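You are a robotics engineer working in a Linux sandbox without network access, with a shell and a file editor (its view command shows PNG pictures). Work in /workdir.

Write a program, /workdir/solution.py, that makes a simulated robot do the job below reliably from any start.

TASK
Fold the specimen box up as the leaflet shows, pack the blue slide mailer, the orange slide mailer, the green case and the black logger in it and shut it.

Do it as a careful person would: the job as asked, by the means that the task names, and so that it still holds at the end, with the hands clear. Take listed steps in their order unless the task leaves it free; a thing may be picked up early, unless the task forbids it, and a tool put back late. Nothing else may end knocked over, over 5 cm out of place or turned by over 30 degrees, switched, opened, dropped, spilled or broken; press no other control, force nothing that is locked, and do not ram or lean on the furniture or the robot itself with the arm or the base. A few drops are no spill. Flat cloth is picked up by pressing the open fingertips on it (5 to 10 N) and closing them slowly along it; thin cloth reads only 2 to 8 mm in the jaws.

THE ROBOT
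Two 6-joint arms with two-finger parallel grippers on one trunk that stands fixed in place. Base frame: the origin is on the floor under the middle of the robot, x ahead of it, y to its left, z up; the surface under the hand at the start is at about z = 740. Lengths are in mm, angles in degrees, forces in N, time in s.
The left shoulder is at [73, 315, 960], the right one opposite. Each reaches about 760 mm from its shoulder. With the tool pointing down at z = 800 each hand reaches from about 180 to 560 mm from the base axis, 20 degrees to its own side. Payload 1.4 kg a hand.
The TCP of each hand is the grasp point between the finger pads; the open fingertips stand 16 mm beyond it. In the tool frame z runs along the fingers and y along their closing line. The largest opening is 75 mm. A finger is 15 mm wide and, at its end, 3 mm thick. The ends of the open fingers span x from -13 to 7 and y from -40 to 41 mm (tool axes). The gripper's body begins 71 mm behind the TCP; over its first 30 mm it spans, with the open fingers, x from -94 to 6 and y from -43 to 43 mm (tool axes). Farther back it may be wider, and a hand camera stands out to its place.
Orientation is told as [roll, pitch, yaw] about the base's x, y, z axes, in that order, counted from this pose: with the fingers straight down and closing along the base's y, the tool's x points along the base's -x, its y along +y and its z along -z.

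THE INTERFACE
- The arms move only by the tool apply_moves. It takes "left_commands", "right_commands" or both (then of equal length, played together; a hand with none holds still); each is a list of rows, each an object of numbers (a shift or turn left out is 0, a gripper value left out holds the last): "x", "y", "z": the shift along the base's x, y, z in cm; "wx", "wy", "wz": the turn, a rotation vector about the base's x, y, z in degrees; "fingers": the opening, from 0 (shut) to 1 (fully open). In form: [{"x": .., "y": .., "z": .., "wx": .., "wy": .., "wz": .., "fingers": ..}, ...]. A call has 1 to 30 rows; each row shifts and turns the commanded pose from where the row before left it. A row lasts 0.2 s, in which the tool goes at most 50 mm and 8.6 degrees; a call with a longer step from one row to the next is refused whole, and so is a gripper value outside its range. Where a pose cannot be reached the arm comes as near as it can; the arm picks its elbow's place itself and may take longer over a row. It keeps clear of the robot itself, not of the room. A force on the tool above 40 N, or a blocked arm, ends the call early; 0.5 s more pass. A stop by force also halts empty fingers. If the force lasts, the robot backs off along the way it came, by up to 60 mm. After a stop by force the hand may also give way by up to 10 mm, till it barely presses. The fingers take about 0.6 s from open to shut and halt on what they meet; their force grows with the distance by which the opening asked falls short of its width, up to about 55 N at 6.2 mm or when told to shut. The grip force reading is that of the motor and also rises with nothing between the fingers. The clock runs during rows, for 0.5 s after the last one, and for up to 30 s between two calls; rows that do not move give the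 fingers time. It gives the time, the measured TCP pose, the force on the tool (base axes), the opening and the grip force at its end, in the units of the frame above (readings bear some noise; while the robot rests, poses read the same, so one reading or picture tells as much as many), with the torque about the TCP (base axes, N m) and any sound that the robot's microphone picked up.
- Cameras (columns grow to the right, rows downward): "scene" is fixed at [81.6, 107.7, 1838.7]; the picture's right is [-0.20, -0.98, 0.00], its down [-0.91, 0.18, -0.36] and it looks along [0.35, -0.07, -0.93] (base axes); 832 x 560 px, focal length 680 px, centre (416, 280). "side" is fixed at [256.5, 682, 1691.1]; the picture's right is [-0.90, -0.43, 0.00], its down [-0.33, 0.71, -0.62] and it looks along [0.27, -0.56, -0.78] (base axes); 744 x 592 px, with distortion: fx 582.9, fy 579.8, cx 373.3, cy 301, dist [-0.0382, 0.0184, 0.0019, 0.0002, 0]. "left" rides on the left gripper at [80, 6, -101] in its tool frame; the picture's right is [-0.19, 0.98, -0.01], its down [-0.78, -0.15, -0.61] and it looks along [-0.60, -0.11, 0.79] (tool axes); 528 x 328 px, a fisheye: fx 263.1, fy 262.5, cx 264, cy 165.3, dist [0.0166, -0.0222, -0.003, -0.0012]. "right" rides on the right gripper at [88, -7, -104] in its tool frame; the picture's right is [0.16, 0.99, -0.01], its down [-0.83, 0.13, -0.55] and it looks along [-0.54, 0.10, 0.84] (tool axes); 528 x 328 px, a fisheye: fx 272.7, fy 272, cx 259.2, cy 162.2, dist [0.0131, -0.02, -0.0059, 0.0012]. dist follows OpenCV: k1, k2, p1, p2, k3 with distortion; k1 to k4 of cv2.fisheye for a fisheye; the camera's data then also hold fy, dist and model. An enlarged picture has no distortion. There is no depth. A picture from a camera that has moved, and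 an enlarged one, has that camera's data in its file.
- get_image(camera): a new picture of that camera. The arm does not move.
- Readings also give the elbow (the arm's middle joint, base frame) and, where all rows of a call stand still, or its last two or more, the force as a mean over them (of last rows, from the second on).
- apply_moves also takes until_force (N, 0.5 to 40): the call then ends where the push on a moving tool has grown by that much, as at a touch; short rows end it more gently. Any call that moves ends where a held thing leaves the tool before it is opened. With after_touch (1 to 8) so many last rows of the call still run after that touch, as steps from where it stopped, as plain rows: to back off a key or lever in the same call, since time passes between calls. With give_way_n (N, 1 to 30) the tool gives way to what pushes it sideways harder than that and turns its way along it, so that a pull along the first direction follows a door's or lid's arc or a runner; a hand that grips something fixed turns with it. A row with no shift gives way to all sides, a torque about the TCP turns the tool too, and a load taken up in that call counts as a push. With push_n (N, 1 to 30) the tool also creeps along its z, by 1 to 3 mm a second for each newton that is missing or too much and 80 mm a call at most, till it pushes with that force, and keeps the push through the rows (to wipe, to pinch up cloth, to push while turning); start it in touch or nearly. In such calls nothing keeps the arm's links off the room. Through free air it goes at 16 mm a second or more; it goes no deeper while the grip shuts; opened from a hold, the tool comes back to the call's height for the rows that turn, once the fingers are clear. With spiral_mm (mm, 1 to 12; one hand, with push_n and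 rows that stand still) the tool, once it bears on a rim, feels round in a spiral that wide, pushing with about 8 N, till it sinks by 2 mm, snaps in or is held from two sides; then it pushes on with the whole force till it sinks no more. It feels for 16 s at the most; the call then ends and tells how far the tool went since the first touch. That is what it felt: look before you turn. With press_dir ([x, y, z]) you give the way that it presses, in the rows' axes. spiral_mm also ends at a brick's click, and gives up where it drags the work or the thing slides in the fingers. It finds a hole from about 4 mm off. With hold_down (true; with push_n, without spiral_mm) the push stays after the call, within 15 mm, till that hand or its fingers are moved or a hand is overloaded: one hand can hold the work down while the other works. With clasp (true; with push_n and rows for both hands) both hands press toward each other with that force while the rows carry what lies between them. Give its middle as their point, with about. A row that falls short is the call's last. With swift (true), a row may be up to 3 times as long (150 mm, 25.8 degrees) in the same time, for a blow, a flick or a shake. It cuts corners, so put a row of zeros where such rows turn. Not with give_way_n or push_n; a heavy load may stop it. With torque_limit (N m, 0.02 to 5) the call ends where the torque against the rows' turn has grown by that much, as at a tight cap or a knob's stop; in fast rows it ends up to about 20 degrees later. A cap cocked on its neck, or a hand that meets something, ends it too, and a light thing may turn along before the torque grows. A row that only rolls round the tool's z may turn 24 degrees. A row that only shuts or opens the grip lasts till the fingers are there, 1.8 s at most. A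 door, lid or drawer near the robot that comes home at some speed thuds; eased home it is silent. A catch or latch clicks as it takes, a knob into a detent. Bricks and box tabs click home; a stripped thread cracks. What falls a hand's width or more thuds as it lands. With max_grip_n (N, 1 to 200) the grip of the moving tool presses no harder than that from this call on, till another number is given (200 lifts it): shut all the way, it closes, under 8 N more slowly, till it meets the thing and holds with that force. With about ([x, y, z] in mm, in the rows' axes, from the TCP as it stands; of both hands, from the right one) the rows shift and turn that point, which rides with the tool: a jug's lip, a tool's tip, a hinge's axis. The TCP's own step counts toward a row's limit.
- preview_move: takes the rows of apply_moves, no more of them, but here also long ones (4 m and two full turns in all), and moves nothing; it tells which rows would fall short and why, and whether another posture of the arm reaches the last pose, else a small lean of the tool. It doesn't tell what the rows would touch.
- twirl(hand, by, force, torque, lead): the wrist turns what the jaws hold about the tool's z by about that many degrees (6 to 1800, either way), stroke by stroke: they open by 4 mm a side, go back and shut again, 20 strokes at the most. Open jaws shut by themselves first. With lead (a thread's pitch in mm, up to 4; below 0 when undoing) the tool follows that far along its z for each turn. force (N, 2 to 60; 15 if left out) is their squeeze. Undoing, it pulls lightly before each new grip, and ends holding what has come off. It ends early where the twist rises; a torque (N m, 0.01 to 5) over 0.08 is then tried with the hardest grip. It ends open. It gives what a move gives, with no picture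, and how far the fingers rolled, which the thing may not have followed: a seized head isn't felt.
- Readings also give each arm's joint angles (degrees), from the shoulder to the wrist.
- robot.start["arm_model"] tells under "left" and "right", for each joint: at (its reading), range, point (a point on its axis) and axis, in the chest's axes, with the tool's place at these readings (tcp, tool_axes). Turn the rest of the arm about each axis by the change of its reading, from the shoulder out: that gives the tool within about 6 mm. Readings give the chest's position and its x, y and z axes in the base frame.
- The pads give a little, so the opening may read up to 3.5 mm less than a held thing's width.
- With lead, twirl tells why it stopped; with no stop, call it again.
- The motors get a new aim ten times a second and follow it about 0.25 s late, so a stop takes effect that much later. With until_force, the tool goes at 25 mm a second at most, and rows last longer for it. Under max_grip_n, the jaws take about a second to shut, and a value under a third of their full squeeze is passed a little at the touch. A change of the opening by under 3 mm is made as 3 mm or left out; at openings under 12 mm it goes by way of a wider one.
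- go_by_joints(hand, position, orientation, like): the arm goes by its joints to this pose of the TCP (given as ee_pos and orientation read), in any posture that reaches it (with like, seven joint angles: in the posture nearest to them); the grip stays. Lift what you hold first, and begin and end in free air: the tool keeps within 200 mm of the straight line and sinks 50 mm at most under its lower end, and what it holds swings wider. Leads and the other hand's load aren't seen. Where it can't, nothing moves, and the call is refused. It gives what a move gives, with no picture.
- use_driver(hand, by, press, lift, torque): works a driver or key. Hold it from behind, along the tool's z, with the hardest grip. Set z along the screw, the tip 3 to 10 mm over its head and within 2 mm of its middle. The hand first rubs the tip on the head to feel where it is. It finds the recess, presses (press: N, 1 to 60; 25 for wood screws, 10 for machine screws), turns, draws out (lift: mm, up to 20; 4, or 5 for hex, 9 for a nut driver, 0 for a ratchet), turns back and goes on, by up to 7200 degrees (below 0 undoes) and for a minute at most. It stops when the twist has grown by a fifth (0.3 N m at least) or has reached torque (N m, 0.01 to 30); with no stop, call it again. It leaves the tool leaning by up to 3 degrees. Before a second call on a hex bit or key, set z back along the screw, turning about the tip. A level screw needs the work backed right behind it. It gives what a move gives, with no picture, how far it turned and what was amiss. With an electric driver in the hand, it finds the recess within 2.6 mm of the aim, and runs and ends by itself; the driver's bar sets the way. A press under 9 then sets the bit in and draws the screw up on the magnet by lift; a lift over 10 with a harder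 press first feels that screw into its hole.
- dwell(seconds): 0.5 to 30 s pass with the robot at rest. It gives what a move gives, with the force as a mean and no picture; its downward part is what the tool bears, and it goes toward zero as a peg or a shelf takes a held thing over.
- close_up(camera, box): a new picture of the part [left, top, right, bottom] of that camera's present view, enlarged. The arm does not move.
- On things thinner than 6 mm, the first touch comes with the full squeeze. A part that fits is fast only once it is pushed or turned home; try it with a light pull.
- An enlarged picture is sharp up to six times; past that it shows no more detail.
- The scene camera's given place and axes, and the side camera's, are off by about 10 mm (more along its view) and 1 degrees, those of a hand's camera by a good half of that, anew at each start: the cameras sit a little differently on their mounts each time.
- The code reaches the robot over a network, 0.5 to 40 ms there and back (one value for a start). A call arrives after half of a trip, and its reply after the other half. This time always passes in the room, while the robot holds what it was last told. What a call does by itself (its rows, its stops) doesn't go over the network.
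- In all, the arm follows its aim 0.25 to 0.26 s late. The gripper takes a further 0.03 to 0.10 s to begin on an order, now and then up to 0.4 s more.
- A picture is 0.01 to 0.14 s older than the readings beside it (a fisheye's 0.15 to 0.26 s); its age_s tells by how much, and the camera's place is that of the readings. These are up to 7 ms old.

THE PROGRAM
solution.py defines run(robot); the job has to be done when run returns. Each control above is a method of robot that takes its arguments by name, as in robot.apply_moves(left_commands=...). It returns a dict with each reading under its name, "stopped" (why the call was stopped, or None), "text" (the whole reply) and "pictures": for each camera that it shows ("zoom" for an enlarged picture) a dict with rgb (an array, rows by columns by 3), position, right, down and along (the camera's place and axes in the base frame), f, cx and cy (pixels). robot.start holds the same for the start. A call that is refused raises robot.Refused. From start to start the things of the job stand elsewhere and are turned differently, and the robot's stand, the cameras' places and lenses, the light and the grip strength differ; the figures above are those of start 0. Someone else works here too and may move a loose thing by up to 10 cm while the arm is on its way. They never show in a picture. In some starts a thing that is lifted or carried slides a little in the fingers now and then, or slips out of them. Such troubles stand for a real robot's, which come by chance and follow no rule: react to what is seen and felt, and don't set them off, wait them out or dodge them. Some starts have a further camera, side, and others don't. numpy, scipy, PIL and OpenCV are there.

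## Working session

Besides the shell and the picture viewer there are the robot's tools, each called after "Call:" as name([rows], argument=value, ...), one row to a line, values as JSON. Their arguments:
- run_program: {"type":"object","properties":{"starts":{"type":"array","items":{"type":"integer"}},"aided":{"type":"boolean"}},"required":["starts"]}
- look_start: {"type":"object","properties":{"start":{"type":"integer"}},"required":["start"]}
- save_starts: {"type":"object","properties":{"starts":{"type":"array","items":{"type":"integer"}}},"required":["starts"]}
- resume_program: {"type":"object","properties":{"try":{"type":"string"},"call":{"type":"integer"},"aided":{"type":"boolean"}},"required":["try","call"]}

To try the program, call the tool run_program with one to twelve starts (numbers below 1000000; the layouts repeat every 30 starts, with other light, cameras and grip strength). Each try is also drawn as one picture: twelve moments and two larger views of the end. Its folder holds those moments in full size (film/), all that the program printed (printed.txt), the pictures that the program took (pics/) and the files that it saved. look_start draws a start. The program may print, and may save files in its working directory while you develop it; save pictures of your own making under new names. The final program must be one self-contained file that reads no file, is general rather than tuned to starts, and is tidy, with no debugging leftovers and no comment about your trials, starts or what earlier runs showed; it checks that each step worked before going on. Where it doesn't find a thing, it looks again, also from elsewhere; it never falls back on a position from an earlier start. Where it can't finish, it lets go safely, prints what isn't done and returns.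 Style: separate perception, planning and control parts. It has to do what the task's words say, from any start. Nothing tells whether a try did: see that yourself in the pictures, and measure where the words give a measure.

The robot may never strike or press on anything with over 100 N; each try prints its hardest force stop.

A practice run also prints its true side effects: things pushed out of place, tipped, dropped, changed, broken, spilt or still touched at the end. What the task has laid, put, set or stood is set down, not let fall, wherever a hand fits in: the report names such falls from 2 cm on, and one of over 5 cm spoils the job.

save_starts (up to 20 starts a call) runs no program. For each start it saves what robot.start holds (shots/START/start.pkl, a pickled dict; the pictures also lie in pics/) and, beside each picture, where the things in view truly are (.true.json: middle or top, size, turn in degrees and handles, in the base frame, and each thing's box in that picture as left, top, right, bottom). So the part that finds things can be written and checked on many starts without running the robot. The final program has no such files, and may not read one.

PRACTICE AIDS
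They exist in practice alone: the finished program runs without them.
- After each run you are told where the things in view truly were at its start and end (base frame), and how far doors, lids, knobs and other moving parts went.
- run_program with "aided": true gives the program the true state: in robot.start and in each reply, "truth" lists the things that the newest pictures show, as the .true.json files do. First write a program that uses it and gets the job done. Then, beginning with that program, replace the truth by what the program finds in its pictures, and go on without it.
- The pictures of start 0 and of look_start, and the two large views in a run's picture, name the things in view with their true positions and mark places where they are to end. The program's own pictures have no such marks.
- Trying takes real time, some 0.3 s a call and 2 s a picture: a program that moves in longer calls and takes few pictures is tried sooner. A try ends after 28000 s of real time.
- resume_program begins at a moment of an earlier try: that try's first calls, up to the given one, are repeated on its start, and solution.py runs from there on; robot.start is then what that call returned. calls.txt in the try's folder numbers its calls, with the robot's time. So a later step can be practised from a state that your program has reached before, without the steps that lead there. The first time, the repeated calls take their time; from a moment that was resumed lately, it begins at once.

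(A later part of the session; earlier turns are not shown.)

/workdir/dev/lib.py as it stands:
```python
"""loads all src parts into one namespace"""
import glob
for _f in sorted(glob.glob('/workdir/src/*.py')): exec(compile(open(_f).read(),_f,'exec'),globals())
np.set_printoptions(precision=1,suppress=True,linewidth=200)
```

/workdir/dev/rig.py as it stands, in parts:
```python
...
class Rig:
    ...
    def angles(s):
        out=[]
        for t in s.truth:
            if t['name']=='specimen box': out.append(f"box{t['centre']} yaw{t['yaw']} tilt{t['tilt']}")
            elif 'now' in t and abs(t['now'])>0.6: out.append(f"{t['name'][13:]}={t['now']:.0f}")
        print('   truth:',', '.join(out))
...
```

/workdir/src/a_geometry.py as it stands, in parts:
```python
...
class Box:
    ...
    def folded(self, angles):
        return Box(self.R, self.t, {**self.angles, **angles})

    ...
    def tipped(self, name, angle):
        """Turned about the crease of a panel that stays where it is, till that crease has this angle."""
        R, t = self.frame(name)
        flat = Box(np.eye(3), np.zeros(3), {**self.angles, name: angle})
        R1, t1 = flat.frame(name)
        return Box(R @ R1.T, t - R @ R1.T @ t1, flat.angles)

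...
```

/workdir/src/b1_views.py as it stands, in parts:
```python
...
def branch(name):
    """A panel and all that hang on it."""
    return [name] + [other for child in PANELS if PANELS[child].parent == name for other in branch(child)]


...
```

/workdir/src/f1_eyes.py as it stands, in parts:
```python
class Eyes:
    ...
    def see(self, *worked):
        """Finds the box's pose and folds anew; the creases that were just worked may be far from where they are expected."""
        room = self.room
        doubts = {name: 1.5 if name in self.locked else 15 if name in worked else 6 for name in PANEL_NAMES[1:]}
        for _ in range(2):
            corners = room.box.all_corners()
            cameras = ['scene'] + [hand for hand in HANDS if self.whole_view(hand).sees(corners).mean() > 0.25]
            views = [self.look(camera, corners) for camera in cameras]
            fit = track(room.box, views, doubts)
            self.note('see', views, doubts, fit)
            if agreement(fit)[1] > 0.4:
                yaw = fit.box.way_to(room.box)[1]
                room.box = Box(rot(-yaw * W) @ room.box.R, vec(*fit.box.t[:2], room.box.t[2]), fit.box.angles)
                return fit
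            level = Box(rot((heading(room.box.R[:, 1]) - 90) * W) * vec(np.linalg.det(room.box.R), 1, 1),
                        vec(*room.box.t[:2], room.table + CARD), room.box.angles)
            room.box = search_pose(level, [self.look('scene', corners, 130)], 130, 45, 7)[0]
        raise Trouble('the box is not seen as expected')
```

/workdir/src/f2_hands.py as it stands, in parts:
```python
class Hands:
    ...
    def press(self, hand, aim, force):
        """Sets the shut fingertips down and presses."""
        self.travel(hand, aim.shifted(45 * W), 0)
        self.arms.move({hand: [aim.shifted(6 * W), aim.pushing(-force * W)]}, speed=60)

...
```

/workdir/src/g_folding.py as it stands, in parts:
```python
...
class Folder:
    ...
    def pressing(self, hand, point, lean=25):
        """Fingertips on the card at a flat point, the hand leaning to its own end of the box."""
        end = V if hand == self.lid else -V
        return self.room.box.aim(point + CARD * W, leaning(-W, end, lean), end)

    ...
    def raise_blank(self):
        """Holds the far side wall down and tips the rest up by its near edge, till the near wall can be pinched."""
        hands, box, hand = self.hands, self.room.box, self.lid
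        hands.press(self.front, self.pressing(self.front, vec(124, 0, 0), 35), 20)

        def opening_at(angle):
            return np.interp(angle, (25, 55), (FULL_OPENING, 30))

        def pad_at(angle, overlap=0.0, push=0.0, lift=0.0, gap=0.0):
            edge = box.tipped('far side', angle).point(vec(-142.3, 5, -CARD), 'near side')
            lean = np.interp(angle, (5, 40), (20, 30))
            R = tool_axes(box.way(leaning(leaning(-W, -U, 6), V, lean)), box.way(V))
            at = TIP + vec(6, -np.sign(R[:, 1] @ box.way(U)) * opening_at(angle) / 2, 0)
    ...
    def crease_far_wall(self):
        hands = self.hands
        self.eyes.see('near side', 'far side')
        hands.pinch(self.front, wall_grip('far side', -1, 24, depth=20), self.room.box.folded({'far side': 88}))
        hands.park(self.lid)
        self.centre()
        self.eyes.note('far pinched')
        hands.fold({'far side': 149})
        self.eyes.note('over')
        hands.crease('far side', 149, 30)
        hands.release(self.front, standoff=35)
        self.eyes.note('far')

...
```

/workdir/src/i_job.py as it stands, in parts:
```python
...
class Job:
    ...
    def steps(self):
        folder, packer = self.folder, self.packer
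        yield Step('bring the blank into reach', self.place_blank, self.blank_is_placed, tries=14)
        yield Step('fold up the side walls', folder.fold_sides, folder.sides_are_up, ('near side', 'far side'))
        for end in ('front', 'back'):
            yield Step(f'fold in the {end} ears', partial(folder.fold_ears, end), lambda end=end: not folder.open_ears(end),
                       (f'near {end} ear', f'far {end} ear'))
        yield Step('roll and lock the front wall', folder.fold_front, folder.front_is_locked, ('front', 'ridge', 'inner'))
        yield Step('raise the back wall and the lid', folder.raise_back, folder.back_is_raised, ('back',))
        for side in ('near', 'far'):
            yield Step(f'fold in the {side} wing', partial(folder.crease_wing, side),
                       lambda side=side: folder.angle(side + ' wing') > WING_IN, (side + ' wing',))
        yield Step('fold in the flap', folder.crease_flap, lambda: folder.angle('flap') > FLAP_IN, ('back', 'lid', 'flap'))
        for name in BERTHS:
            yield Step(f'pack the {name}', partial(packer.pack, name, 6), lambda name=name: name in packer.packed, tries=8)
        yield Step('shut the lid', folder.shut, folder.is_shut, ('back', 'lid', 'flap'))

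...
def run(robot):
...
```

```bash
cd /workdir
python3 - <<'E'
import re
def sub(f,a,b):
    s=open(f).read(); assert s.count(a)==1,(f,a,s.count(a)); open(f,'w').write(s.replace(a,b))
sub('src/f1_eyes.py',"""        doubts = {name: 1.5 if name in self.locked else 15 if name in worked else 6 for name in PANEL_NAMES[1:]}
""","""        doubts = {name: 15 if name in worked else 6 for name in PANEL_NAMES[1:]
                  if name not in self.locked and (name in worked or room.box.angles[name])}
""")
sub('src/f1_eyes.py',"""                room.box = Box(rot(-yaw * W) @ room.box.R, vec(*fit.box.t[:2], room.box.t[2]), fit.box.angles)
""","""                angles = {name: angle * (abs(angle) > 6) for name, angle in fit.box.angles.items()}
                room.box = Box(rot(-yaw * W) @ room.box.R, vec(*fit.box.t[:2], room.box.t[2]), angles)
""")
sub('src/g_folding.py',"""        hands, box, hand = self.hands, self.room.box, self.lid
        hands.press(self.front, self.pressing(self.front, vec(124, 0, 0), 35), 20)
""","""        hands, box, hand = self.hands, self.room.box.folded({'far side': 0}), self.lid
        hands.press(self.front, self.pressing(self.front, vec(124, 0, 0), 35), 20)
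""")
sub('src/g_folding.py',"self.eyes.see('near side', 'far side')","self.eyes.see(*branch('near side'), 'far side')")
sub('src/i_job.py',"folder.sides_are_up, ('near side', 'far side'))","folder.sides_are_up, branch('near side') + branch('far side'))")
E
cat > dev/ed.py <<'E'
def sub(f,a,b):
    import glob
    f=glob.glob('/workdir/src/'+f+'*.py')[0] if '/' not in f else f
    s=open(f).read(); assert s.count(a)==1,(f,a,s.count(a)); open(f,'w').write(s.replace(a,b))
def between(f,a,b,new):
    """replace from the start of a up to (not including) b"""
    import glob
    f=glob.glob('/workdir/src/'+f+'*.py')[0] if '/' not in f else f
    s=open(f).read(); assert s.count(a)==1,(f,a,s.count(a)); i=s.index(a); j=s.index(b,i+len(a)) if b else len(s); open(f,'w').write(s[:i]+new+s[j:])
E
cat > dev/stub <<'E'
#!/bin/bash
# stub "python statement(s)" -> solution.py practice stub
printf "import sys; sys.path.insert(0,'/workdir/dev')\nfrom harness import *\ndef run(robot):\n    %s\n" "$1" > /workdir/solution.py
cd /workdir/dev && python3 -c "import lib"
E
chmod +x dev/stub; dev/stub "D.tries={1:2,2:2,3:2,4:1}; go(robot,until=5,trust=True)"
```

```text
(no output)
```

Call:
run_program(starts=[0,3,8,14,21,25], aided=true)

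```text
start 0: the program ran to its end; ended at 148 s after 84 calls; force stops 0; side effects: none; picture: runs/049_start0/film.png
truly, at the start (base frame, mm): specimen box middle [473.0, -13.0, 741.0], turned -7.0 degrees; blue slide mailer middle [622.0, -324.0, 748.0], turned -24.0 degrees; specimen box inside top [473.0, -11.0, 743.0], turned -7.0 degrees; orange slide mailer middle [668.0, 454.0, 748.0], turned -146.0 degrees; green case middle [535.0, 404.0, 749.0], turned 144.0 degrees; black logger middle [449.0, 414.0, 748.0], turned -19.0 degrees; specimen box inner wall middle [453.0, -176.0, 741.0], turned to -0.0 degrees (shut 90.0, open 0.0); specimen box wall top middle [456.0, -148.0, 741.0], turned to -0.0 degrees (shut 90.0, open 0.0); specimen box left front ear middle [344.0, -105.0, 741.0], turned to -0.0 degrees (shut 90.0, open 0.0); specimen box front wall middle [460.0, -119.0, 741.0], turned to -0.0 degrees (shut 90.0, open 0.0); specimen box right front ear middle [576.0, -133.0, 741.0], turned to -0.0 degrees (shut 90.0, open 0.0)
truly, at the end (base frame, mm): specimen box middle [473.0, -13.0, 741.0], turned -7.0 degrees; blue slide mailer middle [622.0, -324.0, 748.0], turned -24.0 degrees; specimen box inside top [473.0, -11.0, 743.0], turned -7.0 degrees; orange slide mailer middle [668.0, 454.0, 748.0], turned -146.0 degrees; green case middle [535.0, 404.0, 749.0], turned 144.0 degrees; black logger middle [449.0, 414.0, 748.0], turned -19.0 degrees
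truly, parts that move: specimen box inner wall turns from 90 (shut) to 0 (open) degrees: -0 at the start, -0 to -0 on the way, -0 at the end; specimen box wall top turns from 90 (shut) to 0 (open) degrees: -0 at the start, -0 to -0 on the way, -0 at the end; specimen box left front ear turns from 90 (shut) to 0 (open) degrees: -0 at the start, -0 to -0 on the way, -0 at the end; specimen box front wall turns from 90 (shut) to 0 (open) degrees: -0 at the start, -0 to -0 on the way, -0 at the end; specimen box right front ear turns from 90 (shut) to 0 (open) degrees: -0 at the start, -0 to -0 on the way, -0 at the end; specimen box left back ear turns from 90 (shut) to 0 (open) degrees: 0 at the start, 0 to 0 on the way, 0 at the end; specimen box left side turns from 90 (shut) to 0 (open) degrees: 0 at the start, 0 to 0 on the way, 0 at the end; specimen box left lid wing turns from 90 (shut) to 0 (open) degrees: 0 at the start, 0 to 0 on the way, 0 at the end

start 3: the program ran to its end; ended at 145 s after 83 calls; force stops 0; side effects: none; picture: runs/049_start3/film.png
truly, at the start (base frame, mm): specimen box middle [494.0, 267.0, 735.0], turned 148.0 degrees; blue slide mailer middle [421.0, 572.0, 742.0], turned 172.0 degrees; specimen box inside top [494.0, 265.0, 736.0], turned 148.0 degrees; orange slide mailer middle [615.0, 538.0, 742.0], turned 150.0 degrees; green case middle [413.0, -144.0, 743.0], turned 61.0 degrees; black logger middle [406.0, 480.0, 741.0], turned -114.0 degrees; specimen box lid flap middle [334.0, 5.0, 735.0], turned to 0.0 degrees (shut 90.0, open 0.0); specimen box right lid wing middle [292.0, 141.0, 735.0], turned to 0.0 degrees (shut 90.0, open 0.0); specimen box lid middle [385.0, 88.0, 735.0], turned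 to 0.0 degrees (shut 90.0, open 0.0); specimen box left lid wing middle [474.0, 30.0, 735.0], turned to 0.0 degrees (shut 90.0, open 0.0); specimen box right back ear middle [339.0, 237.0, 735.0], turned to 0.0 degrees (shut 90.0, open 0.0); specimen box right front ear middle [451.0, 420.0, 735.0], turned to -0.0 degrees (shut 90.0, open 0.0); specimen box right side middle [395.0, 328.0, 735.0], turned to 0.0 degrees (shut 90.0, open 0.0); specimen box back wall middle [438.0, 175.0, 735.0], turned to -0.0 degrees (shut 90.0, open 0.0); specimen box left back ear middle [538.0, 115.0, 735.0], turned to 0.0 degrees (shut 90.0, open 0.0); specimen box front wall middle [551.0, 358.0, 735.0], turned to -0.0 degrees (shut 90.0, open 0.0)
truly, at the end (base frame, mm): specimen box middle [494.0, 267.0, 735.0], turned 148.0 degrees; blue slide mailer middle [421.0, 572.0, 742.0], turned 172.0 degrees; specimen box inside top [494.0, 265.0, 736.0], turned 148.0 degrees; orange slide mailer middle [615.0, 538.0, 742.0], turned 150.0 degrees; green case middle [413.0, -144.0, 743.0], turned 61.0 degrees; black logger middle [406.0, 480.0, 741.0], turned -114.0 degrees; specimen box right side middle [395.0, 328.0, 735.0], turned to 0.0 degrees (shut 90.0, open 0.0); specimen box right front ear middle [451.0, 420.0, 735.0], turned to -0.0 degrees (shut 90.0, open 0.0); specimen box right back ear middle [339.0, 237.0, 735.0], turned to 0.0 degrees (shut 90.0, open 0.0)
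truly, parts that move: specimen box lid flap turns from 90 (shut) to 0 (open) degrees: 0 at the start, 0 to 0 on the way, 0 at the end; specimen box right lid wing turns from 90 (shut) to 0 (open) degrees: 0 at the start, 0 to 0 on the way, 0 at the end; specimen box lid turns from 90 (shut) to 0 (open) degrees: 0 at the start, 0 to 0 on the way, 0 at the end; specimen box left lid wing turns from 90 (shut) to 0 (open) degrees: 0 at the start, 0 to 0 on the way, 0 at the end; specimen box right back ear turns from 90 (shut) to 0 (open) degrees: 0 at the start, 0 to 0 on the way, 0 at the end; specimen box right front ear turns from 90 (shut) to 0 (open) degrees: -0 at the start, -0 to -0 on the way, -0 at the end; specimen box right side turns from 90 (shut) to 0 (open) degrees: 0 at the start, 0 to 0 on the way, 0 at the end; specimen box back wall turns from 90 (shut) to 0 (open) degrees: -0 at the start, -0 to -0 on the way, -0 at the end

start 8: the program ran to its end; ended at 155 s after 84 calls; force stops 0; side effects: none; picture: runs/049_start8/film.png
truly, at the start (base frame, mm): specimen box middle [418.0, 28.0, 745.0], turned 169.0 degrees; blue slide mailer middle [458.0, 299.0, 753.0], turned 179.0 degrees; specimen box inside top [417.0, 27.0, 746.0], turned 169.0 degrees; orange slide mailer middle [339.0, 383.0, 753.0], turned -109.0 degrees; green case middle [413.0, -356.0, 752.0], turned 131.0 degrees; black logger middle [450.0, 413.0, 752.0], turned 162.0 degrees; specimen box right back ear middle [282.0, -54.0, 745.0], turned to 0.0 degrees (shut 90.0, open 0.0); specimen box right front ear middle [323.0, 156.0, 745.0], turned to -0.0 degrees (shut 90.0, open 0.0); specimen box right lid wing middle [272.0, -160.0, 745.0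], turned to 0.0 degrees (shut 90.0, open 0.0); specimen box right side middle [303.0, 51.0, 745.0], turned to 0.0 degrees (shut 90.0, open 0.0); specimen box back wall middle [397.0, -77.0, 745.0], turned to -0.0 degrees (shut 90.0, open 0.0); specimen box inner wall middle [449.0, 190.0, 745.0], turned to -0.0 degrees (shut 90.0, open 0.0); specimen box wall top middle [444.0, 162.0, 745.0], turned to -0.0 degrees (shut 90.0, open 0.0); specimen box front wall middle [438.0, 134.0, 745.0], turned to -0.0 degrees (shut 90.0, open 0.0); specimen box lid middle [378.0, -177.0, 745.0], turned to 0.0 degrees (shut 90.0, open 0.0); specimen box lid flap middle [359.0, -273.0, 745.0], turned to 0.0 degrees (shut 90.0, open 0.0)
truly, at the end (base frame, mm): specimen box middle [418.0, 28.0, 745.0], turned 169.0 degrees; blue slide mailer middle [458.0, 299.0, 753.0], turned 179.0 degrees; specimen box inside top [417.0, 27.0, 746.0], turned 169.0 degrees; orange slide mailer middle [339.0, 383.0, 753.0], turned -109.0 degrees; green case middle [413.0, -356.0, 752.0], turned 131.0 degrees; black logger middle [450.0, 413.0, 752.0], turned 162.0 degrees; specimen box lid flap middle [359.0, -273.0, 745.0], turned to 0.0 degrees (shut 90.0, open 0.0)
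truly, parts that move: specimen box right back ear turns from 90 (shut) to 0 (open) degrees: 0 at the start, 0 to 0 on the way, 0 at the end; specimen box right front ear turns from 90 (shut) to 0 (open) degrees: -0 at the start, -0 to -0 on the way, -0 at the end; specimen box right lid wing turns from 90 (shut) to 0 (open) degrees: 0 at the start, 0 to 0 on the way, 0 at the end; specimen box right side turns from 90 (shut) to 0 (open) degrees: 0 at the start, 0 to 0 on the way, 0 at the end; specimen box back wall turns from 90 (shut) to 0 (open) degrees: -0 at the start, -0 to -0 on the way, -0 at the end; specimen box inner wall turns from 90 (shut) to 0 (open) degrees: -0 at the start, -0 to -0 on the way, -0 at the end; specimen box wall top turns from 90 (shut) to 0 (open) degrees: -0 at the start, -0 to -0 on the way, -0 at the end; specimen box front wall turns from 90 (shut) to 0 (open) degrees: -0 at the start, -0 to -0 on the way, -0 at the end

start 14: the program ran to its end; ended at 147 s after 84 calls; force stops 0; side effects: none; picture: runs/049_start14/film.png
truly, at the start (base frame, mm): specimen box middle [523.0, 47.0, 732.0], turned 124.0 degrees; blue slide mailer middle [703.0, 249.0, 740.0], turned 71.0 degrees; specimen box inside top [522.0, 46.0, 734.0], turned 124.0 degrees; orange slide mailer middle [642.0, 340.0, 740.0], turned 14.0 degrees; green case middle [495.0, 277.0, 740.0], turned 109.0 degrees; black logger middle [585.0, -337.0, 740.0], turned -23.0 degrees; specimen box lid flap middle [268.0, -124.0, 732.0], turned to -0.0 degrees (shut 90.0, open 0.0); specimen box right lid wing middle [287.0, 17.0, 732.0], turned to 0.0 degrees (shut 90.0, open 0.0); specimen box lid middle [349.0, -70.0, 732.0], turned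 to -0.0 degrees (shut 90.0, open 0.0); specimen box back wall middle [434.0, -13.0, 732.0], turned to -0.0 degrees (shut 90.0, open 0.0); specimen box left lid wing middle [406.0, -160.0, 732.0], turned to 0.0 degrees (shut 90.0, open 0.0); specimen box right back ear middle [369.0, 84.0, 732.0], turned to 0.0 degrees (shut 90.0, open 0.0); specimen box left back ear middle [500.0, -110.0, 732.0], turned to 0.0 degrees (shut 90.0, open 0.0); specimen box right side middle [458.0, 144.0, 732.0], turned to 0.0 degrees (shut 90.0, open 0.0); specimen box left side middle [588.0, -51.0, 732.0], turned to 0.0 degrees (shut 90.0, open 0.0); specimen box front wall middle [612.0, 106.0, 732.0], turned to -0.0 degrees (shut 90.0, open 0.0)
truly, at the end (base frame, mm): specimen box middle [523.0, 47.0, 732.0], turned 124.0 degrees; blue slide mailer middle [703.0, 249.0, 740.0], turned 71.0 degrees; specimen box inside top [522.0, 46.0, 734.0], turned 124.0 degrees; orange slide mailer middle [642.0, 340.0, 740.0], turned 14.0 degrees; green case middle [495.0, 277.0, 740.0], turned 109.0 degrees; black logger middle [585.0, -337.0, 740.0], turned -23.0 degrees
truly, parts that move: specimen box lid flap turns from 90 (shut) to 0 (open) degrees: -0 at the start, -0 to -0 on the way, -0 at the end; specimen box right lid wing turns from 90 (shut) to 0 (open) degrees: 0 at the start, 0 to 0 on the way, 0 at the end; specimen box lid turns from 90 (shut) to 0 (open) degrees: -0 at the start, -0 to -0 on the way, -0 at the end; specimen box back wall turns from 90 (shut) to 0 (open) degrees: -0 at the start, -0 to -0 on the way, -0 at the end; specimen box left lid wing turns from 90 (shut) to 0 (open) degrees: 0 at the start, 0 to 0 on the way, 0 at the end; specimen box right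 back ear turns from 90 (shut) to 0 (open) degrees: 0 at the start, 0 to 0 on the way, 0 at the end; specimen box left back ear turns from 90 (shut) to 0 (open) degrees: 0 at the start, 0 to 0 on the way, 0 at the end; specimen box right side turns from 90 (shut) to 0 (open) degrees: 0 at the start, 0 to 0 on the way, 0 at the end

start 21: the program ran to its end; ended at 145 s after 78 calls; force stops 0; side effects: none; picture: runs/049_start21/film.png
truly, at the start (base frame, mm): specimen box middle [361.0, 237.0, 737.0], turned 157.0 degrees; blue slide mailer middle [219.0, 503.0, 744.0], turned -140.0 degrees; specimen box inside top [360.0, 236.0, 739.0], turned 157.0 degrees; orange slide mailer middle [372.0, 519.0, 744.0], turned -113.0 degrees; green case middle [440.0, -101.0, 746.0], turned 56.0 degrees; black logger middle [467.0, 467.0, 745.0], turned 17.0 degrees; specimen box lid middle [280.0, 44.0, 737.0], turned to -0.0 degrees (shut 90.0, open 0.0); specimen box right front ear middle [294.0, 382.0, 737.0], turned to -0.0 degrees (shut 90.0, open 0.0); specimen box wall top middle [413.0, 363.0, 737.0], turned to -0.0 degrees (shut 90.0, open 0.0); specimen box lid flap middle [242.0, -46.0, 737.0], turned to 0.0 degrees (shut 90.0, open 0.0); specimen box front wall middle [402.0, 336.0, 737.0], turned to -0.0 degrees (shut 90.0, open 0.0); specimen box inner wall middle [424.0, 389.0, 737.0], turned to -0.0 degrees (shut 90.0, open 0.0); specimen box left lid wing middle [377.0, 0.0, 737.0], turned to 0.0 degrees (shut 90.0, open 0.0); specimen box right lid wing middle [180.0, 83.0, 737.0], turned to 0.0 degrees (shut 90.0, open 0.0); specimen box back wall middle [319.0, 138.0, 737.0], turned to -0.0 degrees (shut 90.0, open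 0.0); specimen box right side middle [252.0, 283.0, 737.0], turned to 0.0 degrees (shut 90.0, open 0.0)
truly, at the end (base frame, mm): specimen box middle [361.0, 237.0, 737.0], turned 157.0 degrees; blue slide mailer middle [219.0, 503.0, 744.0], turned -140.0 degrees; specimen box inside top [360.0, 236.0, 739.0], turned 157.0 degrees; orange slide mailer middle [372.0, 519.0, 744.0], turned -113.0 degrees; green case middle [440.0, -101.0, 746.0], turned 56.0 degrees; black logger middle [467.0, 467.0, 745.0], turned 17.0 degrees; specimen box right front ear middle [294.0, 382.0, 737.0], turned to -0.0 degrees (shut 90.0, open 0.0); specimen box right side middle [252.0, 283.0, 737.0], turned to 0.0 degrees (shut 90.0, open 0.0); specimen box inner wall middle [424.0, 389.0, 737.0], turned to -0.0 degrees (shut 90.0, open 0.0); specimen box wall top middle [413.0, 363.0, 737.0], turned to -0.0 degrees (shut 90.0, open 0.0); specimen box front wall middle [402.0, 336.0, 737.0], turned to -0.0 degrees (shut 90.0, open 0.0); specimen box right back ear middle [211.0, 184.0, 737.0], turned to 0.0 degrees (shut 90.0, open 0.0)
truly, parts that move: specimen box lid turns from 90 (shut) to 0 (open) degrees: -0 at the start, -0 to -0 on the way, -0 at the end; specimen box right front ear turns from 90 (shut) to 0 (open) degrees: -0 at the start, -0 to -0 on the way, -0 at the end; specimen box wall top turns from 90 (shut) to 0 (open) degrees: -0 at the start, -0 to -0 on the way, -0 at the end; specimen box lid flap turns from 90 (shut) to 0 (open) degrees: 0 at the start, 0 to 0 on the way, 0 at the end; specimen box front wall turns from 90 (shut) to 0 (open) degrees: -0 at the start, -0 to -0 on the way, -0 at the end; specimen box inner wall turns from 90 (shut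) to 0 (open) degrees: -0 at the start, -0 to -0 on the way, -0 at the end; specimen box left lid wing turns from 90 (shut) to 0 (open) degrees: 0 at the start, 0 to 0 on the way, 0 at the end; specimen box right lid wing turns from 90 (shut) to 0 (open) degrees: 0 at the start, 0 to 0 on the way, 0 at the end

start 25: the program ran to its end; ended at 146 s after 83 calls; force stops 0; side effects: none; picture: runs/049_start25/film.png
truly, at the start (base frame, mm): specimen box middle [510.0, 248.0, 736.0], turned -172.0 degrees; blue slide mailer middle [357.0, 478.0, 743.0], turned 58.0 degrees; specimen box inside top [510.0, 247.0, 737.0], turned -172.0 degrees; orange slide mailer middle [391.0, -173.0, 743.0], turned 41.0 degrees; green case middle [503.0, 547.0, 744.0], turned -118.0 degrees; black logger middle [610.0, 482.0, 743.0], turned -69.0 degrees; specimen box right lid wing middle [433.0, 23.0, 736.0], turned to 0.0 degrees (shut 90.0, open 0.0); specimen box right back ear middle [408.0, 127.0, 736.0], turned to 0.0 degrees (shut 90.0, open 0.0); specimen box right side middle [394.0, 233.0, 736.0], turned to 0.0 degrees (shut 90.0, open 0.0); specimen box lid middle [538.0, 41.0, 736.0], turned to 0.0 degrees (shut 90.0, open 0.0); specimen box back wall middle [524.0, 142.0, 736.0], turned to -0.0 degrees (shut 90.0, open 0.0); specimen box lid flap middle [551.0, -56.0, 736.0], turned to 0.0 degrees (shut 90.0, open 0.0); specimen box right front ear middle [380.0, 339.0, 736.0], turned to -0.0 degrees (shut 90.0, open 0.0); specimen box inner wall middle [488.0, 411.0, 736.0], turned to -0.0 degrees (shut 90.0, open 0.0); specimen box left lid wing middle [644.0, 52.0, 736.0], turned to 0.0 degrees (shut 90.0, open 0.0); specimen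 box wall top middle [492.0, 383.0, 736.0], turned to -0.0 degrees (shut 90.0, open 0.0)
truly, at the end (base frame, mm): specimen box middle [510.0, 248.0, 736.0], turned -172.0 degrees; blue slide mailer middle [357.0, 478.0, 743.0], turned 58.0 degrees; specimen box inside top [510.0, 247.0, 737.0], turned -172.0 degrees; orange slide mailer middle [391.0, -173.0, 743.0], turned 41.0 degrees; green case middle [503.0, 547.0, 744.0], turned -118.0 degrees; black logger middle [610.0, 482.0, 743.0], turned -69.0 degrees; specimen box right front ear middle [380.0, 339.0, 736.0], turned to -0.0 degrees (shut 90.0, open 0.0); specimen box inner wall middle [488.0, 411.0, 736.0], turned to -0.0 degrees (shut 90.0, open 0.0); specimen box wall top middle [492.0, 383.0, 736.0], turned to -0.0 degrees (shut 90.0, open 0.0)
truly, parts that move: specimen box right lid wing turns from 90 (shut) to 0 (open) degrees: 0 at the start, 0 to 0 on the way, 0 at the end; specimen box right back ear turns from 90 (shut) to 0 (open) degrees: 0 at the start, 0 to 0 on the way, 0 at the end; specimen box right side turns from 90 (shut) to 0 (open) degrees: 0 at the start, 0 to 0 on the way, 0 at the end; specimen box lid turns from 90 (shut) to 0 (open) degrees: 0 at the start, 0 to 0 on the way, 0 at the end; specimen box back wall turns from 90 (shut) to 0 (open) degrees: -0 at the start, -0 to -0 on the way, -0 at the end; specimen box lid flap turns from 90 (shut) to 0 (open) degrees: 0 at the start, 0 to 0 on the way, 0 at the end; specimen box right front ear turns from 90 (shut) to 0 (open) degrees: -0 at the start, -0 to -0 on the way, -0 at the end; specimen box inner wall turns from 90 (shut) to 0 (open) degrees: -0 at the start, -0 to -0 on the way, -0 at the end
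```

```bash
cd /workdir && dev/o 049 0
```

```text
##### 049_start0
Traceback (most recent call last):
  File "/workdir/src/i_job.py", line 48, in calibrate
    eyes.see()
  File "/workdir/src/f1_eyes.py", line 122, in see
    self.note('see', views, doubts, fit)
  File "/workdir/dev/harness.py", line 50, in note
    elif abs(box.angles[n]-b.angles[n])>5 or half[n]>10 and abs(b.angles[n])>3: o+=f" {SHORT(n)}={b.angles[n]:.0f}"+('' if n in A else '?')
KeyError: 'front'
```

```bash
cd /workdir && cat dev/dry.py dev/t23.py; cat src/b2_table.py
```

```text
from lib import *
import pickle, inspect
def start_reply(s=0):
    return pickle.load(open(f'/workdir/shots/{s}/start.pkl','rb'))
def boxblend(a,b,k):
    if a is b: return a
    w=turn_of(b.R@a.R.T); R=rot(w)
    if np.linalg.norm(w)<3: t=a.t+k*(b.t-a.t)
    else:
        ax=unit(w); d=b.t-R@a.t; dp=d-ax*(ax@d); c=np.linalg.lstsq(np.eye(3)-R,dp,rcond=1e-6)[0]; t=c+rot(k*w)@(a.t-c)+k*ax*(ax@d)
    return Box(rot(k*w)@a.R,t,{n:a.angles[n]+k*(b.angles[n]-a.angles[n]) for n in PANELS})
CN=['upper','elbow','fore','cuff','j5','j5b','cyl','body','body','stalk','cam']+['fing','fing','crank']*2
def pair(P):
    k=np.linspace(0,1,9)[:,None]; A,B=[p.ends[:,None,0]+(p.ends[:,None,1]-p.ends[:,None,0])*k for p in (P['left'],P['right'])]
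    d=np.linalg.norm(A[:,None,:,None]-B[None,:,None,:],axis=-1).min((2,3))-CAPSULE_RADIUS[:,None]-CAPSULE_RADIUS
    i,j=np.unravel_index(d.argmin(),d.shape); return CN[i]+'/'+CN[j]
class DryArms(Arms):
    """kinematic check only"""
    def __init__(s,reply):
        class R: start=reply
        super().__init__(R); s.trace=[]; s.frames=[]; s.time=0
    def call(s,c,**k): s.time+=k.get('seconds',0); return s.reply
    def where(s,h): return s.aim(h)
    def resync(s,*a): pass
    def width(s,h): return max(s.arm[h].opening,2)
    def _commands(s,aims):
        s.time+=.2
        for h,a in aims.items():
            arm=s.arm[h]; arm.q,room=inverse(h,a.p,a.R); arm.aim=a; arm.room=room
        s.trace.append({h:(a.q,a.opening,getattr(a,'room',99)) for h,a in s.arm.items()}); return aims
    def move(s,*a,**k):
        s.flush(); s.before=s.room.box; s.boxes=None
        fr=inspect.stack(0)[1]
        if fr.function=='carry': s.boxes=fr.frame.f_locals['boxes']; k=dict(speed=1e5,turning=1e5)
        super().move(*a,**k)
    def _play(s,plan,l,o):
        rows=plan[0]
        f=[x for x in inspect.stack(0)[2:] if x.function not in('move','grip','<lambda>','<module>')]; s.time+=.8
        s.tag='<'.join(f'{x.function}:{x.lineno}' for x in f[:3]); s.hands=list(rows)
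        s.trace.append({h:(a.q,a.opening,getattr(a,'room',99)) for h,a in s.arm.items()})
    def flush(s):
        T=s.trace; s.trace=[]
        if not T: return
        m={}
        def low(k,v,x=''):
            if v<m.get(k,(1e9,))[0]: m[k]=(v,x)
        for i,t in enumerate(T):
            if i%2 and i<len(T)-1: continue
            b=s.boxes[min(i,len(s.boxes)-1)] if s.boxes else boxblend(s.before,s.room.box,min(1,(i+1)/max(1,len(T)-1))); P={h:Posture(h,q,o) for h,(q,o,_) in t.items()}
            g=P['left'].gap_to_arm(P['right'])-25; low('arms',g,pair(P) if g<0 else '')
            for h in HANDS:
                if h in s.hands:
                    low(h[0]+' room',t[h][2]-9,str(t[h][0].round())); low(h[0]+' plate',P[h].gap_to_plate()-25)
                    c,r=P[h].balls(True); low(h[0]+' table',(c[:,2]-r)[r>0].min()-s.room.table-8)
                c,r=P[h].balls(True); far=np.r_[np.ones((r>0).sum(),bool),np.tile(FINGER_SKIN[:,2]<-25,2)]
                for n in PANELS:
                    lo,hi=PANELS[n].outline.min(0),PANELS[n].outline.max(0); mid=b.point([*(lo+hi)/2,0],n)
                    be=np.abs((c-mid)@b.frame(n)[0])-vec(*(hi-lo)/2,CARD); d=np.linalg.norm(np.maximum(be,0),axis=1)+np.minimum(be.max(1),0)-r
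                    low(f'{h[0]} {n}',d[far].min()-3,'body' if r[far][d[far].argmin()]>0 else 'fing')
        bad={k:v for k,v in m.items() if v[0]<0 and not(v[1]=='fing' and v[0]<-3.5 and any(k[2:]==g.panel for g in s.grips.values()))}
        s.frames.append((s.tag,T[-1],s.room.box))
        if bad: print(len(s.frames)-1,s.tag,'|',', '.join(f'{k} {v[0]:.0f} {v[1]}' for k,v in bad.items()))
class DryEyes:
    def __getattr__(s,n): return lambda *a,**k: None
def setup(cx=400,lid='left',angles={},y=0):
    room=Room(); room.table=740; s=SIDE[lid]; room.box=Box(np.diag([1.,s,1]),vec(cx,y*s,741.5)).folded(angles)
    arms=DryArms(start_reply()); arms.room=room; hands=Hands(arms,room); arms.grips=hands.grips; return Folder(hands,DryEyes(),lid)
def draw(frames,path='/workdir/pics/m.png',cols=4,S=0.62):
    ims=[]
    for tag,t,b in frames:
        im=np.full((660,430,3),255,np.uint8)
        for k,f in enumerate((lambda P:np.stack([215-P[...,1]*S,330-(P[...,0]-130)*S],-1),lambda P:np.stack([215-P[...,1]*S,650-(P[...,2]-730)*S],-1))):
            for h,col in(('left',(200,120,0)),('right',(0,120,220))):
                P=Posture(h,*t[h][:2]); ov=im.copy()
                for e,r in list(zip(P.ends,CAPSULE_RADIUS))[2:FINGERS_FROM]: a,c=f(e).astype(int); cv2.line(ov,tuple(a),tuple(c),col,int(2*r*S))
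                for g in np.split(P.fingers,2): cv2.fillConvexPoly(ov,cv2.convexHull(f(g).astype(np.int32)),(40,40,40))
                im=cv2.addWeighted(im,.6,ov,.4,0)
            for n,p in PANELS.items(): cv2.polylines(im,[f(b.point(np.c_[p.outline,np.zeros(len(p.outline))],n)).astype(np.int32)],True,(0,130,0),1,cv2.LINE_AA)
        cv2.line(im,(0,311),(430,311),(0,0,255),1); cv2.putText(im,tag,(4,12),0,.45,(0,0,0)); ims.append(im)
    while len(ims)%cols: ims.append(0*im+255)
    cv2.imwrite(path,np.vstack([np.hstack(ims[i:i+cols]) for i in range(0,len(ims),cols)]))
from see import *
S=pickle.load(open('/workdir/pics/survey.pkl','rb')); O=pickle.load(open('/workdir/pics/starts.pkl','rb')); M={h:Kinematics(h) for h in HANDS}
for r in range(250,740,40):
    a=touching('left',vec(60+r,300,758)); q,m=M['left'].inverse(a); print(r,int(m),int(Posture(M['left'].forward(q),0).gap_to_level(740,False)),end='; ')
print()
for s in range(30):
    t0=time.time(); room=Room(); b=Box(*O[s]['tb']); room.table=b.t[2]-1.5; room.edge=S[s]['edge']; l=Block(*S[s]['leaflet']); R=l.R@rot(25*V)
    room.blocks['leaflet']=Block(l.middle-l.R@(l.half*(1,0,1))+R@(l.half*(1,0,1)),l.half,R)
    its={**O.get(s*31+30,O[s])['items'],**O[s]['items']}
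    for n,t in its.items(): room.blocks[n]=Block(vec(*t['centre'][:2],room.table+t['size'][2]/2),vec(*t['size'])/2,rot(t['yaw']*W))
    room.box=b; home=working_pose(room); room.box=b=Box(b.R*vec(home.R[1,1],1,1),b.t); sw=swept_space(room,home); o=f'{s} home {home.t[0]:.0f} n{len(its)}'
    bare=vec(450,80,room.table)+grid((250,15),(560,15),(0,1))
    def move(n,places):
        w=''
        for k in range(4):
            p=plan_transfer(room,M,n,places())
            if p: room.blocks[n]=p.place; return f" {n[:3]}:{w}{p.hand[0].upper()}{np.degrees(np.arccos(-p.pick.R[2,2]-1e-9)):.0f}"
            p=plan_transfer(room,M,n,parking_places(room,n,[room.box],bare)) or plan_pull(room,M,n)
            if not p: break
            room.blocks[n]=p.place; w+=type(p).__name__[0].lower()
        return f' {n[:3]}:FAIL'
    order=lambda:sorted(its,key=lambda n:min(np.linalg.norm(room.blocks[n].middle-shoulder(h)) for h in HANDS))
    for n in order():
        if min(t.distances(room.blocks[n].skin()).min() for t in sw)<14: o+=move(n,lambda:parking_places(room,n,sw,bare))
    o+=' | drag'
    for k in range(8):
        sh,tu=room.box.way_to(home)
        if np.linalg.norm(sh)<10 and abs(tu)<3: break
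        for i,st in enumerate(drag_strokes(room,room.box,home)):
            states=on_the_way(room.box,*st); sp=drag_spots(room,M,states)
            if sp: break
        o+=f" {i}:{np.linalg.norm(sp['left']-sp['right']):.0f}" if sp else ' FAIL'; room.box=states[-1]
    room.box=home.moved(max(0,105-room.inside_edge(home.t))*U).folded({**dict.fromkeys(PANELS,90),'back':38,'lid':18,'flap':55}); o+=' | pack'
    for n in BERTHS: o+=move(n,lambda:berths(room,n)[:6])+f"/{np.linalg.norm(room.box.local(room.blocks[n].middle)[:2]-BERTHS[n][:2]):.0f}"
    print(o,f'{time.time()-t0:.0f}s')
# ======================================================================================
# Perception: the table and the loose things on it
# ======================================================================================

ITEM_SIZES = {'blue slide mailer': vec(84, 30, 18), 'orange slide mailer': vec(84, 30, 18),
              'green case': vec(49, 36, 18), 'black logger': vec(56, 33, 17)}
LEAFLET_HALF, LEAFLET_LEAN = vec(110, 212, 155), 25


def ramp(values, low, high):
    return np.clip((values - low) / (high - low), 0, 1).astype(np.float32)


def commonest_colour(view, points):
    if len(points) < 20:
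        return None
    colours = np.log(view.colours(points[None])[0] + 15)
    alike = np.abs(colours[::5, None] - colours).max(-1) < 0.1
    return np.median(colours[alike[alike.sum(1).argmax()]], axis=0)


class TopView:
    """A picture laid on a level plane. Its colours are told as log ratios to the table's."""

    def __init__(self, view, table, middle, half, cell):
        rows, columns = (np.arange(-h, h + 0.1, cell) for h in half)
        self.points = middle + np.stack(np.broadcast_arrays(rows[:, None], columns, 0.0), -1)
        self.cell, self.seen = cell, view.sees(self.points)
        self.tone = np.log(view.colours(self.points) + 15) - table
        light = self.tone.mean(-1)
        self.bare = ramp(np.abs(light + 0.03), 0.42, 0.26) * ramp(np.ptp(self.tone, axis=-1), 0.2, 0.1) * self.seen
        self.white = ramp(self.tone.min(-1), 0.1, 0.4) * self.seen

    def at(self, values, points):
        cells = (points - self.points[0, 0]) / self.cell
        return map_coordinates(values.astype(np.float32), [cells[..., 0], cells[..., 1]], order=1)

    def coloured_like(self, name):
        red, green, blue = np.moveaxis(self.tone, -1, 0)
        return self.seen * {'blue': ramp(blue - red, 0.2, 0.6) * ramp(green - red, 0, 0.15),
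                            'orange': ramp(red - blue, 0.4, 0.8) * ramp(red - green, 0.25, 0.45),
                            'green': ramp(green - np.maximum(red, blue), 0.06, 0.25),
                            'black': ramp(self.tone.max(-1), -0.1, -0.4)}[name.split()[0]]


def spot_item(top, name, where):
    """The likeliest place of an item's top, a coloured rim round a white label, and how well it matches (1: fully)."""
    size, colour = ITEM_SIZES[name], top.coloured_like(name)
    span = np.arange(-int(66 / top.cell), int(66 / top.cell) + 1) * top.cell

    def mean(values, mask):
        return cv2.filter2D(values, -1, (mask / mask.sum()).astype(np.float32), borderType=cv2.BORDER_CONSTANT)

    inside = np.maximum(top.white, 0.2 * colour)
    others = sum(top.coloured_like(other) for other in ITEM_SIZES if other != name and 'black' not in other)
    match = np.zeros(colour.shape, np.float32)
    for yaw in range(0, 180, 15):
        along, across = span[:, None] * cos(yaw) + span * sin(yaw), span * cos(yaw) - span[:, None] * sin(yaw)
        beyond = np.maximum(np.abs(along) - size[0] / 2, np.abs(across) - size[1] / 2)
        label = (np.abs(along) < 0.34 * size[0]) & (np.abs(across) < 0.36 * size[1])
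        match = np.maximum(match, mean(colour - others, (beyond < 0) & ~label) * (0.5 + mean(inside, label))
                           - 1.5 * mean(colour, np.abs(beyond - 19) < 4))
    match *= where
    return top.points.reshape(-1, 3)[match.argmax()], match.max()


def outline_item(view, table, name, near):
    """The cuboid whose outline is that of the item's colour near a point of its top; None if it is not seen whole."""
    size, top = ITEM_SIZES[name], TopView(view, table, near, (75, 75), 0.75)
    around, brightest = np.linalg.norm(top.points - near, axis=-1) < 30, top.tone.max(-1)
    colour = brightest < 0.62 * np.percentile(brightest[around], 4) if 'black' in name else top.coloured_like(name) > 0.4
    _, whites, stats, _ = cv2.connectedComponentsWithStats((top.white > 0.3).astype(np.uint8))
    thing = colour | (whites > 0) & (stats[whites, cv2.CC_STAT_AREA] * top.cell ** 2 < size[0] * size[1])
    patches = cv2.connectedComponents(cv2.dilate(thing.astype(np.uint8), np.ones((5, 5))))[1] * thing
    patch = patches == 1 + np.bincount(patches[around], minlength=2)[1:].argmax()
    if patch.sum() < 200 or not top.seen[cv2.dilate(patch.astype(np.uint8), np.ones((5, 5))) > 0].all():
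        return None
    points, ray = top.points[patch], near - view.t
    foot = size[2] * ray / ray[2] * vec(1, 1, 0)        # where the item's foot appears, from its top
    options = []
    for yaw in range(0, 90, 2):
        R = rot(yaw * W)
        low, high = np.percentile(points @ R, (0.5, 99.5), axis=0) - (np.minimum(foot @ R, 0), np.maximum(foot @ R, 0))
        length, width = (high - low)[:2]
        options.append((length * width + np.abs(foot @ R) @ (width, length, 0), yaw, length, width, R @ (low + high) / 2))
    _, yaw, length, width, middle = min(options)
    if width > length:
        yaw, length, width = yaw + 90, width, length
    if not (-15 < length - size[0] < 12 and size[2] - 5 < width < size[1] + 10):
        return None
    return Block(middle - size[2] / 2 * W, vec(max(length, size[0]), width, size[2]) / 2, rot(yaw * W))


def find_item(view, table, name, around, half, allowed=None):
    """Looks for an item that lies within a rectangle round a point of its floor; None if it is not found."""
    top = TopView(view, table, around + ITEM_SIZES[name][2] * W, np.add(half, 66), 2.5)
    place, match = spot_item(top, name, True if allowed is None else allowed(top.points))
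    return outline_item(view, table, name, place) if match > 0.3 else None


def find_table_edge(top, box):
    """A point on the table's near edge, and the level direction from it onto the table."""
    usable = top.seen & (box.distances(top.points) > 8)
    tone = cv2.blur(top.tone, (5, 3))
    change = np.roll(tone, -3, 0) - np.roll(tone, 3, 0)
    step = ramp(np.abs(change).max(-1) + 2 * np.ptp(change, axis=-1), 0.05, 0.3) * np.roll(usable, 3, 0) * np.roll(usable, -3, 0)
    step *= np.roll(top.bare, -5, 0) * ramp(np.ptp(np.roll(tone, -5, 0), axis=-1), 0.15, 0.03)
    lines, ys = grid((150, 3), (15, 0.5)) + (290, 0), np.arange(-500, 700, 10.0)
    xs = lines[:, :1] - np.tan(np.radians(lines[:, 1:])) * ys
    x, turn = lines[top.at(step, np.stack(np.broadcast_arrays(xs, ys, 0.0), -1)).sum(1).argmax()]
    return vec(x, 0, top.points[0, 0, 2]), rot(turn * W) @ U


def find_leaflet(top, box):
    """The space behind the leaflet's foot, a straight border between the table and a bright face; None if there is none."""
    face = ramp(cv2.dilate(top.tone.mean(-1), np.ones((3, 3))), 0.15, 0.35) * top.seen * (box.distances(top.points) > 5)
    step = (np.roll(face, -3, 0) + np.roll(face, -12, 0)) * np.roll(1 - face, 3, 0) * np.roll(1 - face, 12, 0) * top.seen / 2
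    step = cv2.dilate(step.astype(np.float32), np.ones((3, 1)))
    middles = top.points[::2, ::5][top.points[::2, ::5, 0] > 480]
    best, most = None, 0.3
    for (turn,) in grid((36, 1.5)):
        R = rot(turn * W)
        match = top.at(step, middles[:, None] + np.linspace(-1, 1, 22)[:, None] * (LEAFLET_HALF[1] - 8) * R[:, 1]).mean(1)
        if match.max() > most:
            foot, R = middles[match > match.max() - 0.02].mean(0), R @ rot(LEAFLET_LEAN * V)
            best, most = Block(foot + R @ (LEAFLET_HALF * (1, 0, 1)), LEAFLET_HALF, R), match.max()
    return best
```

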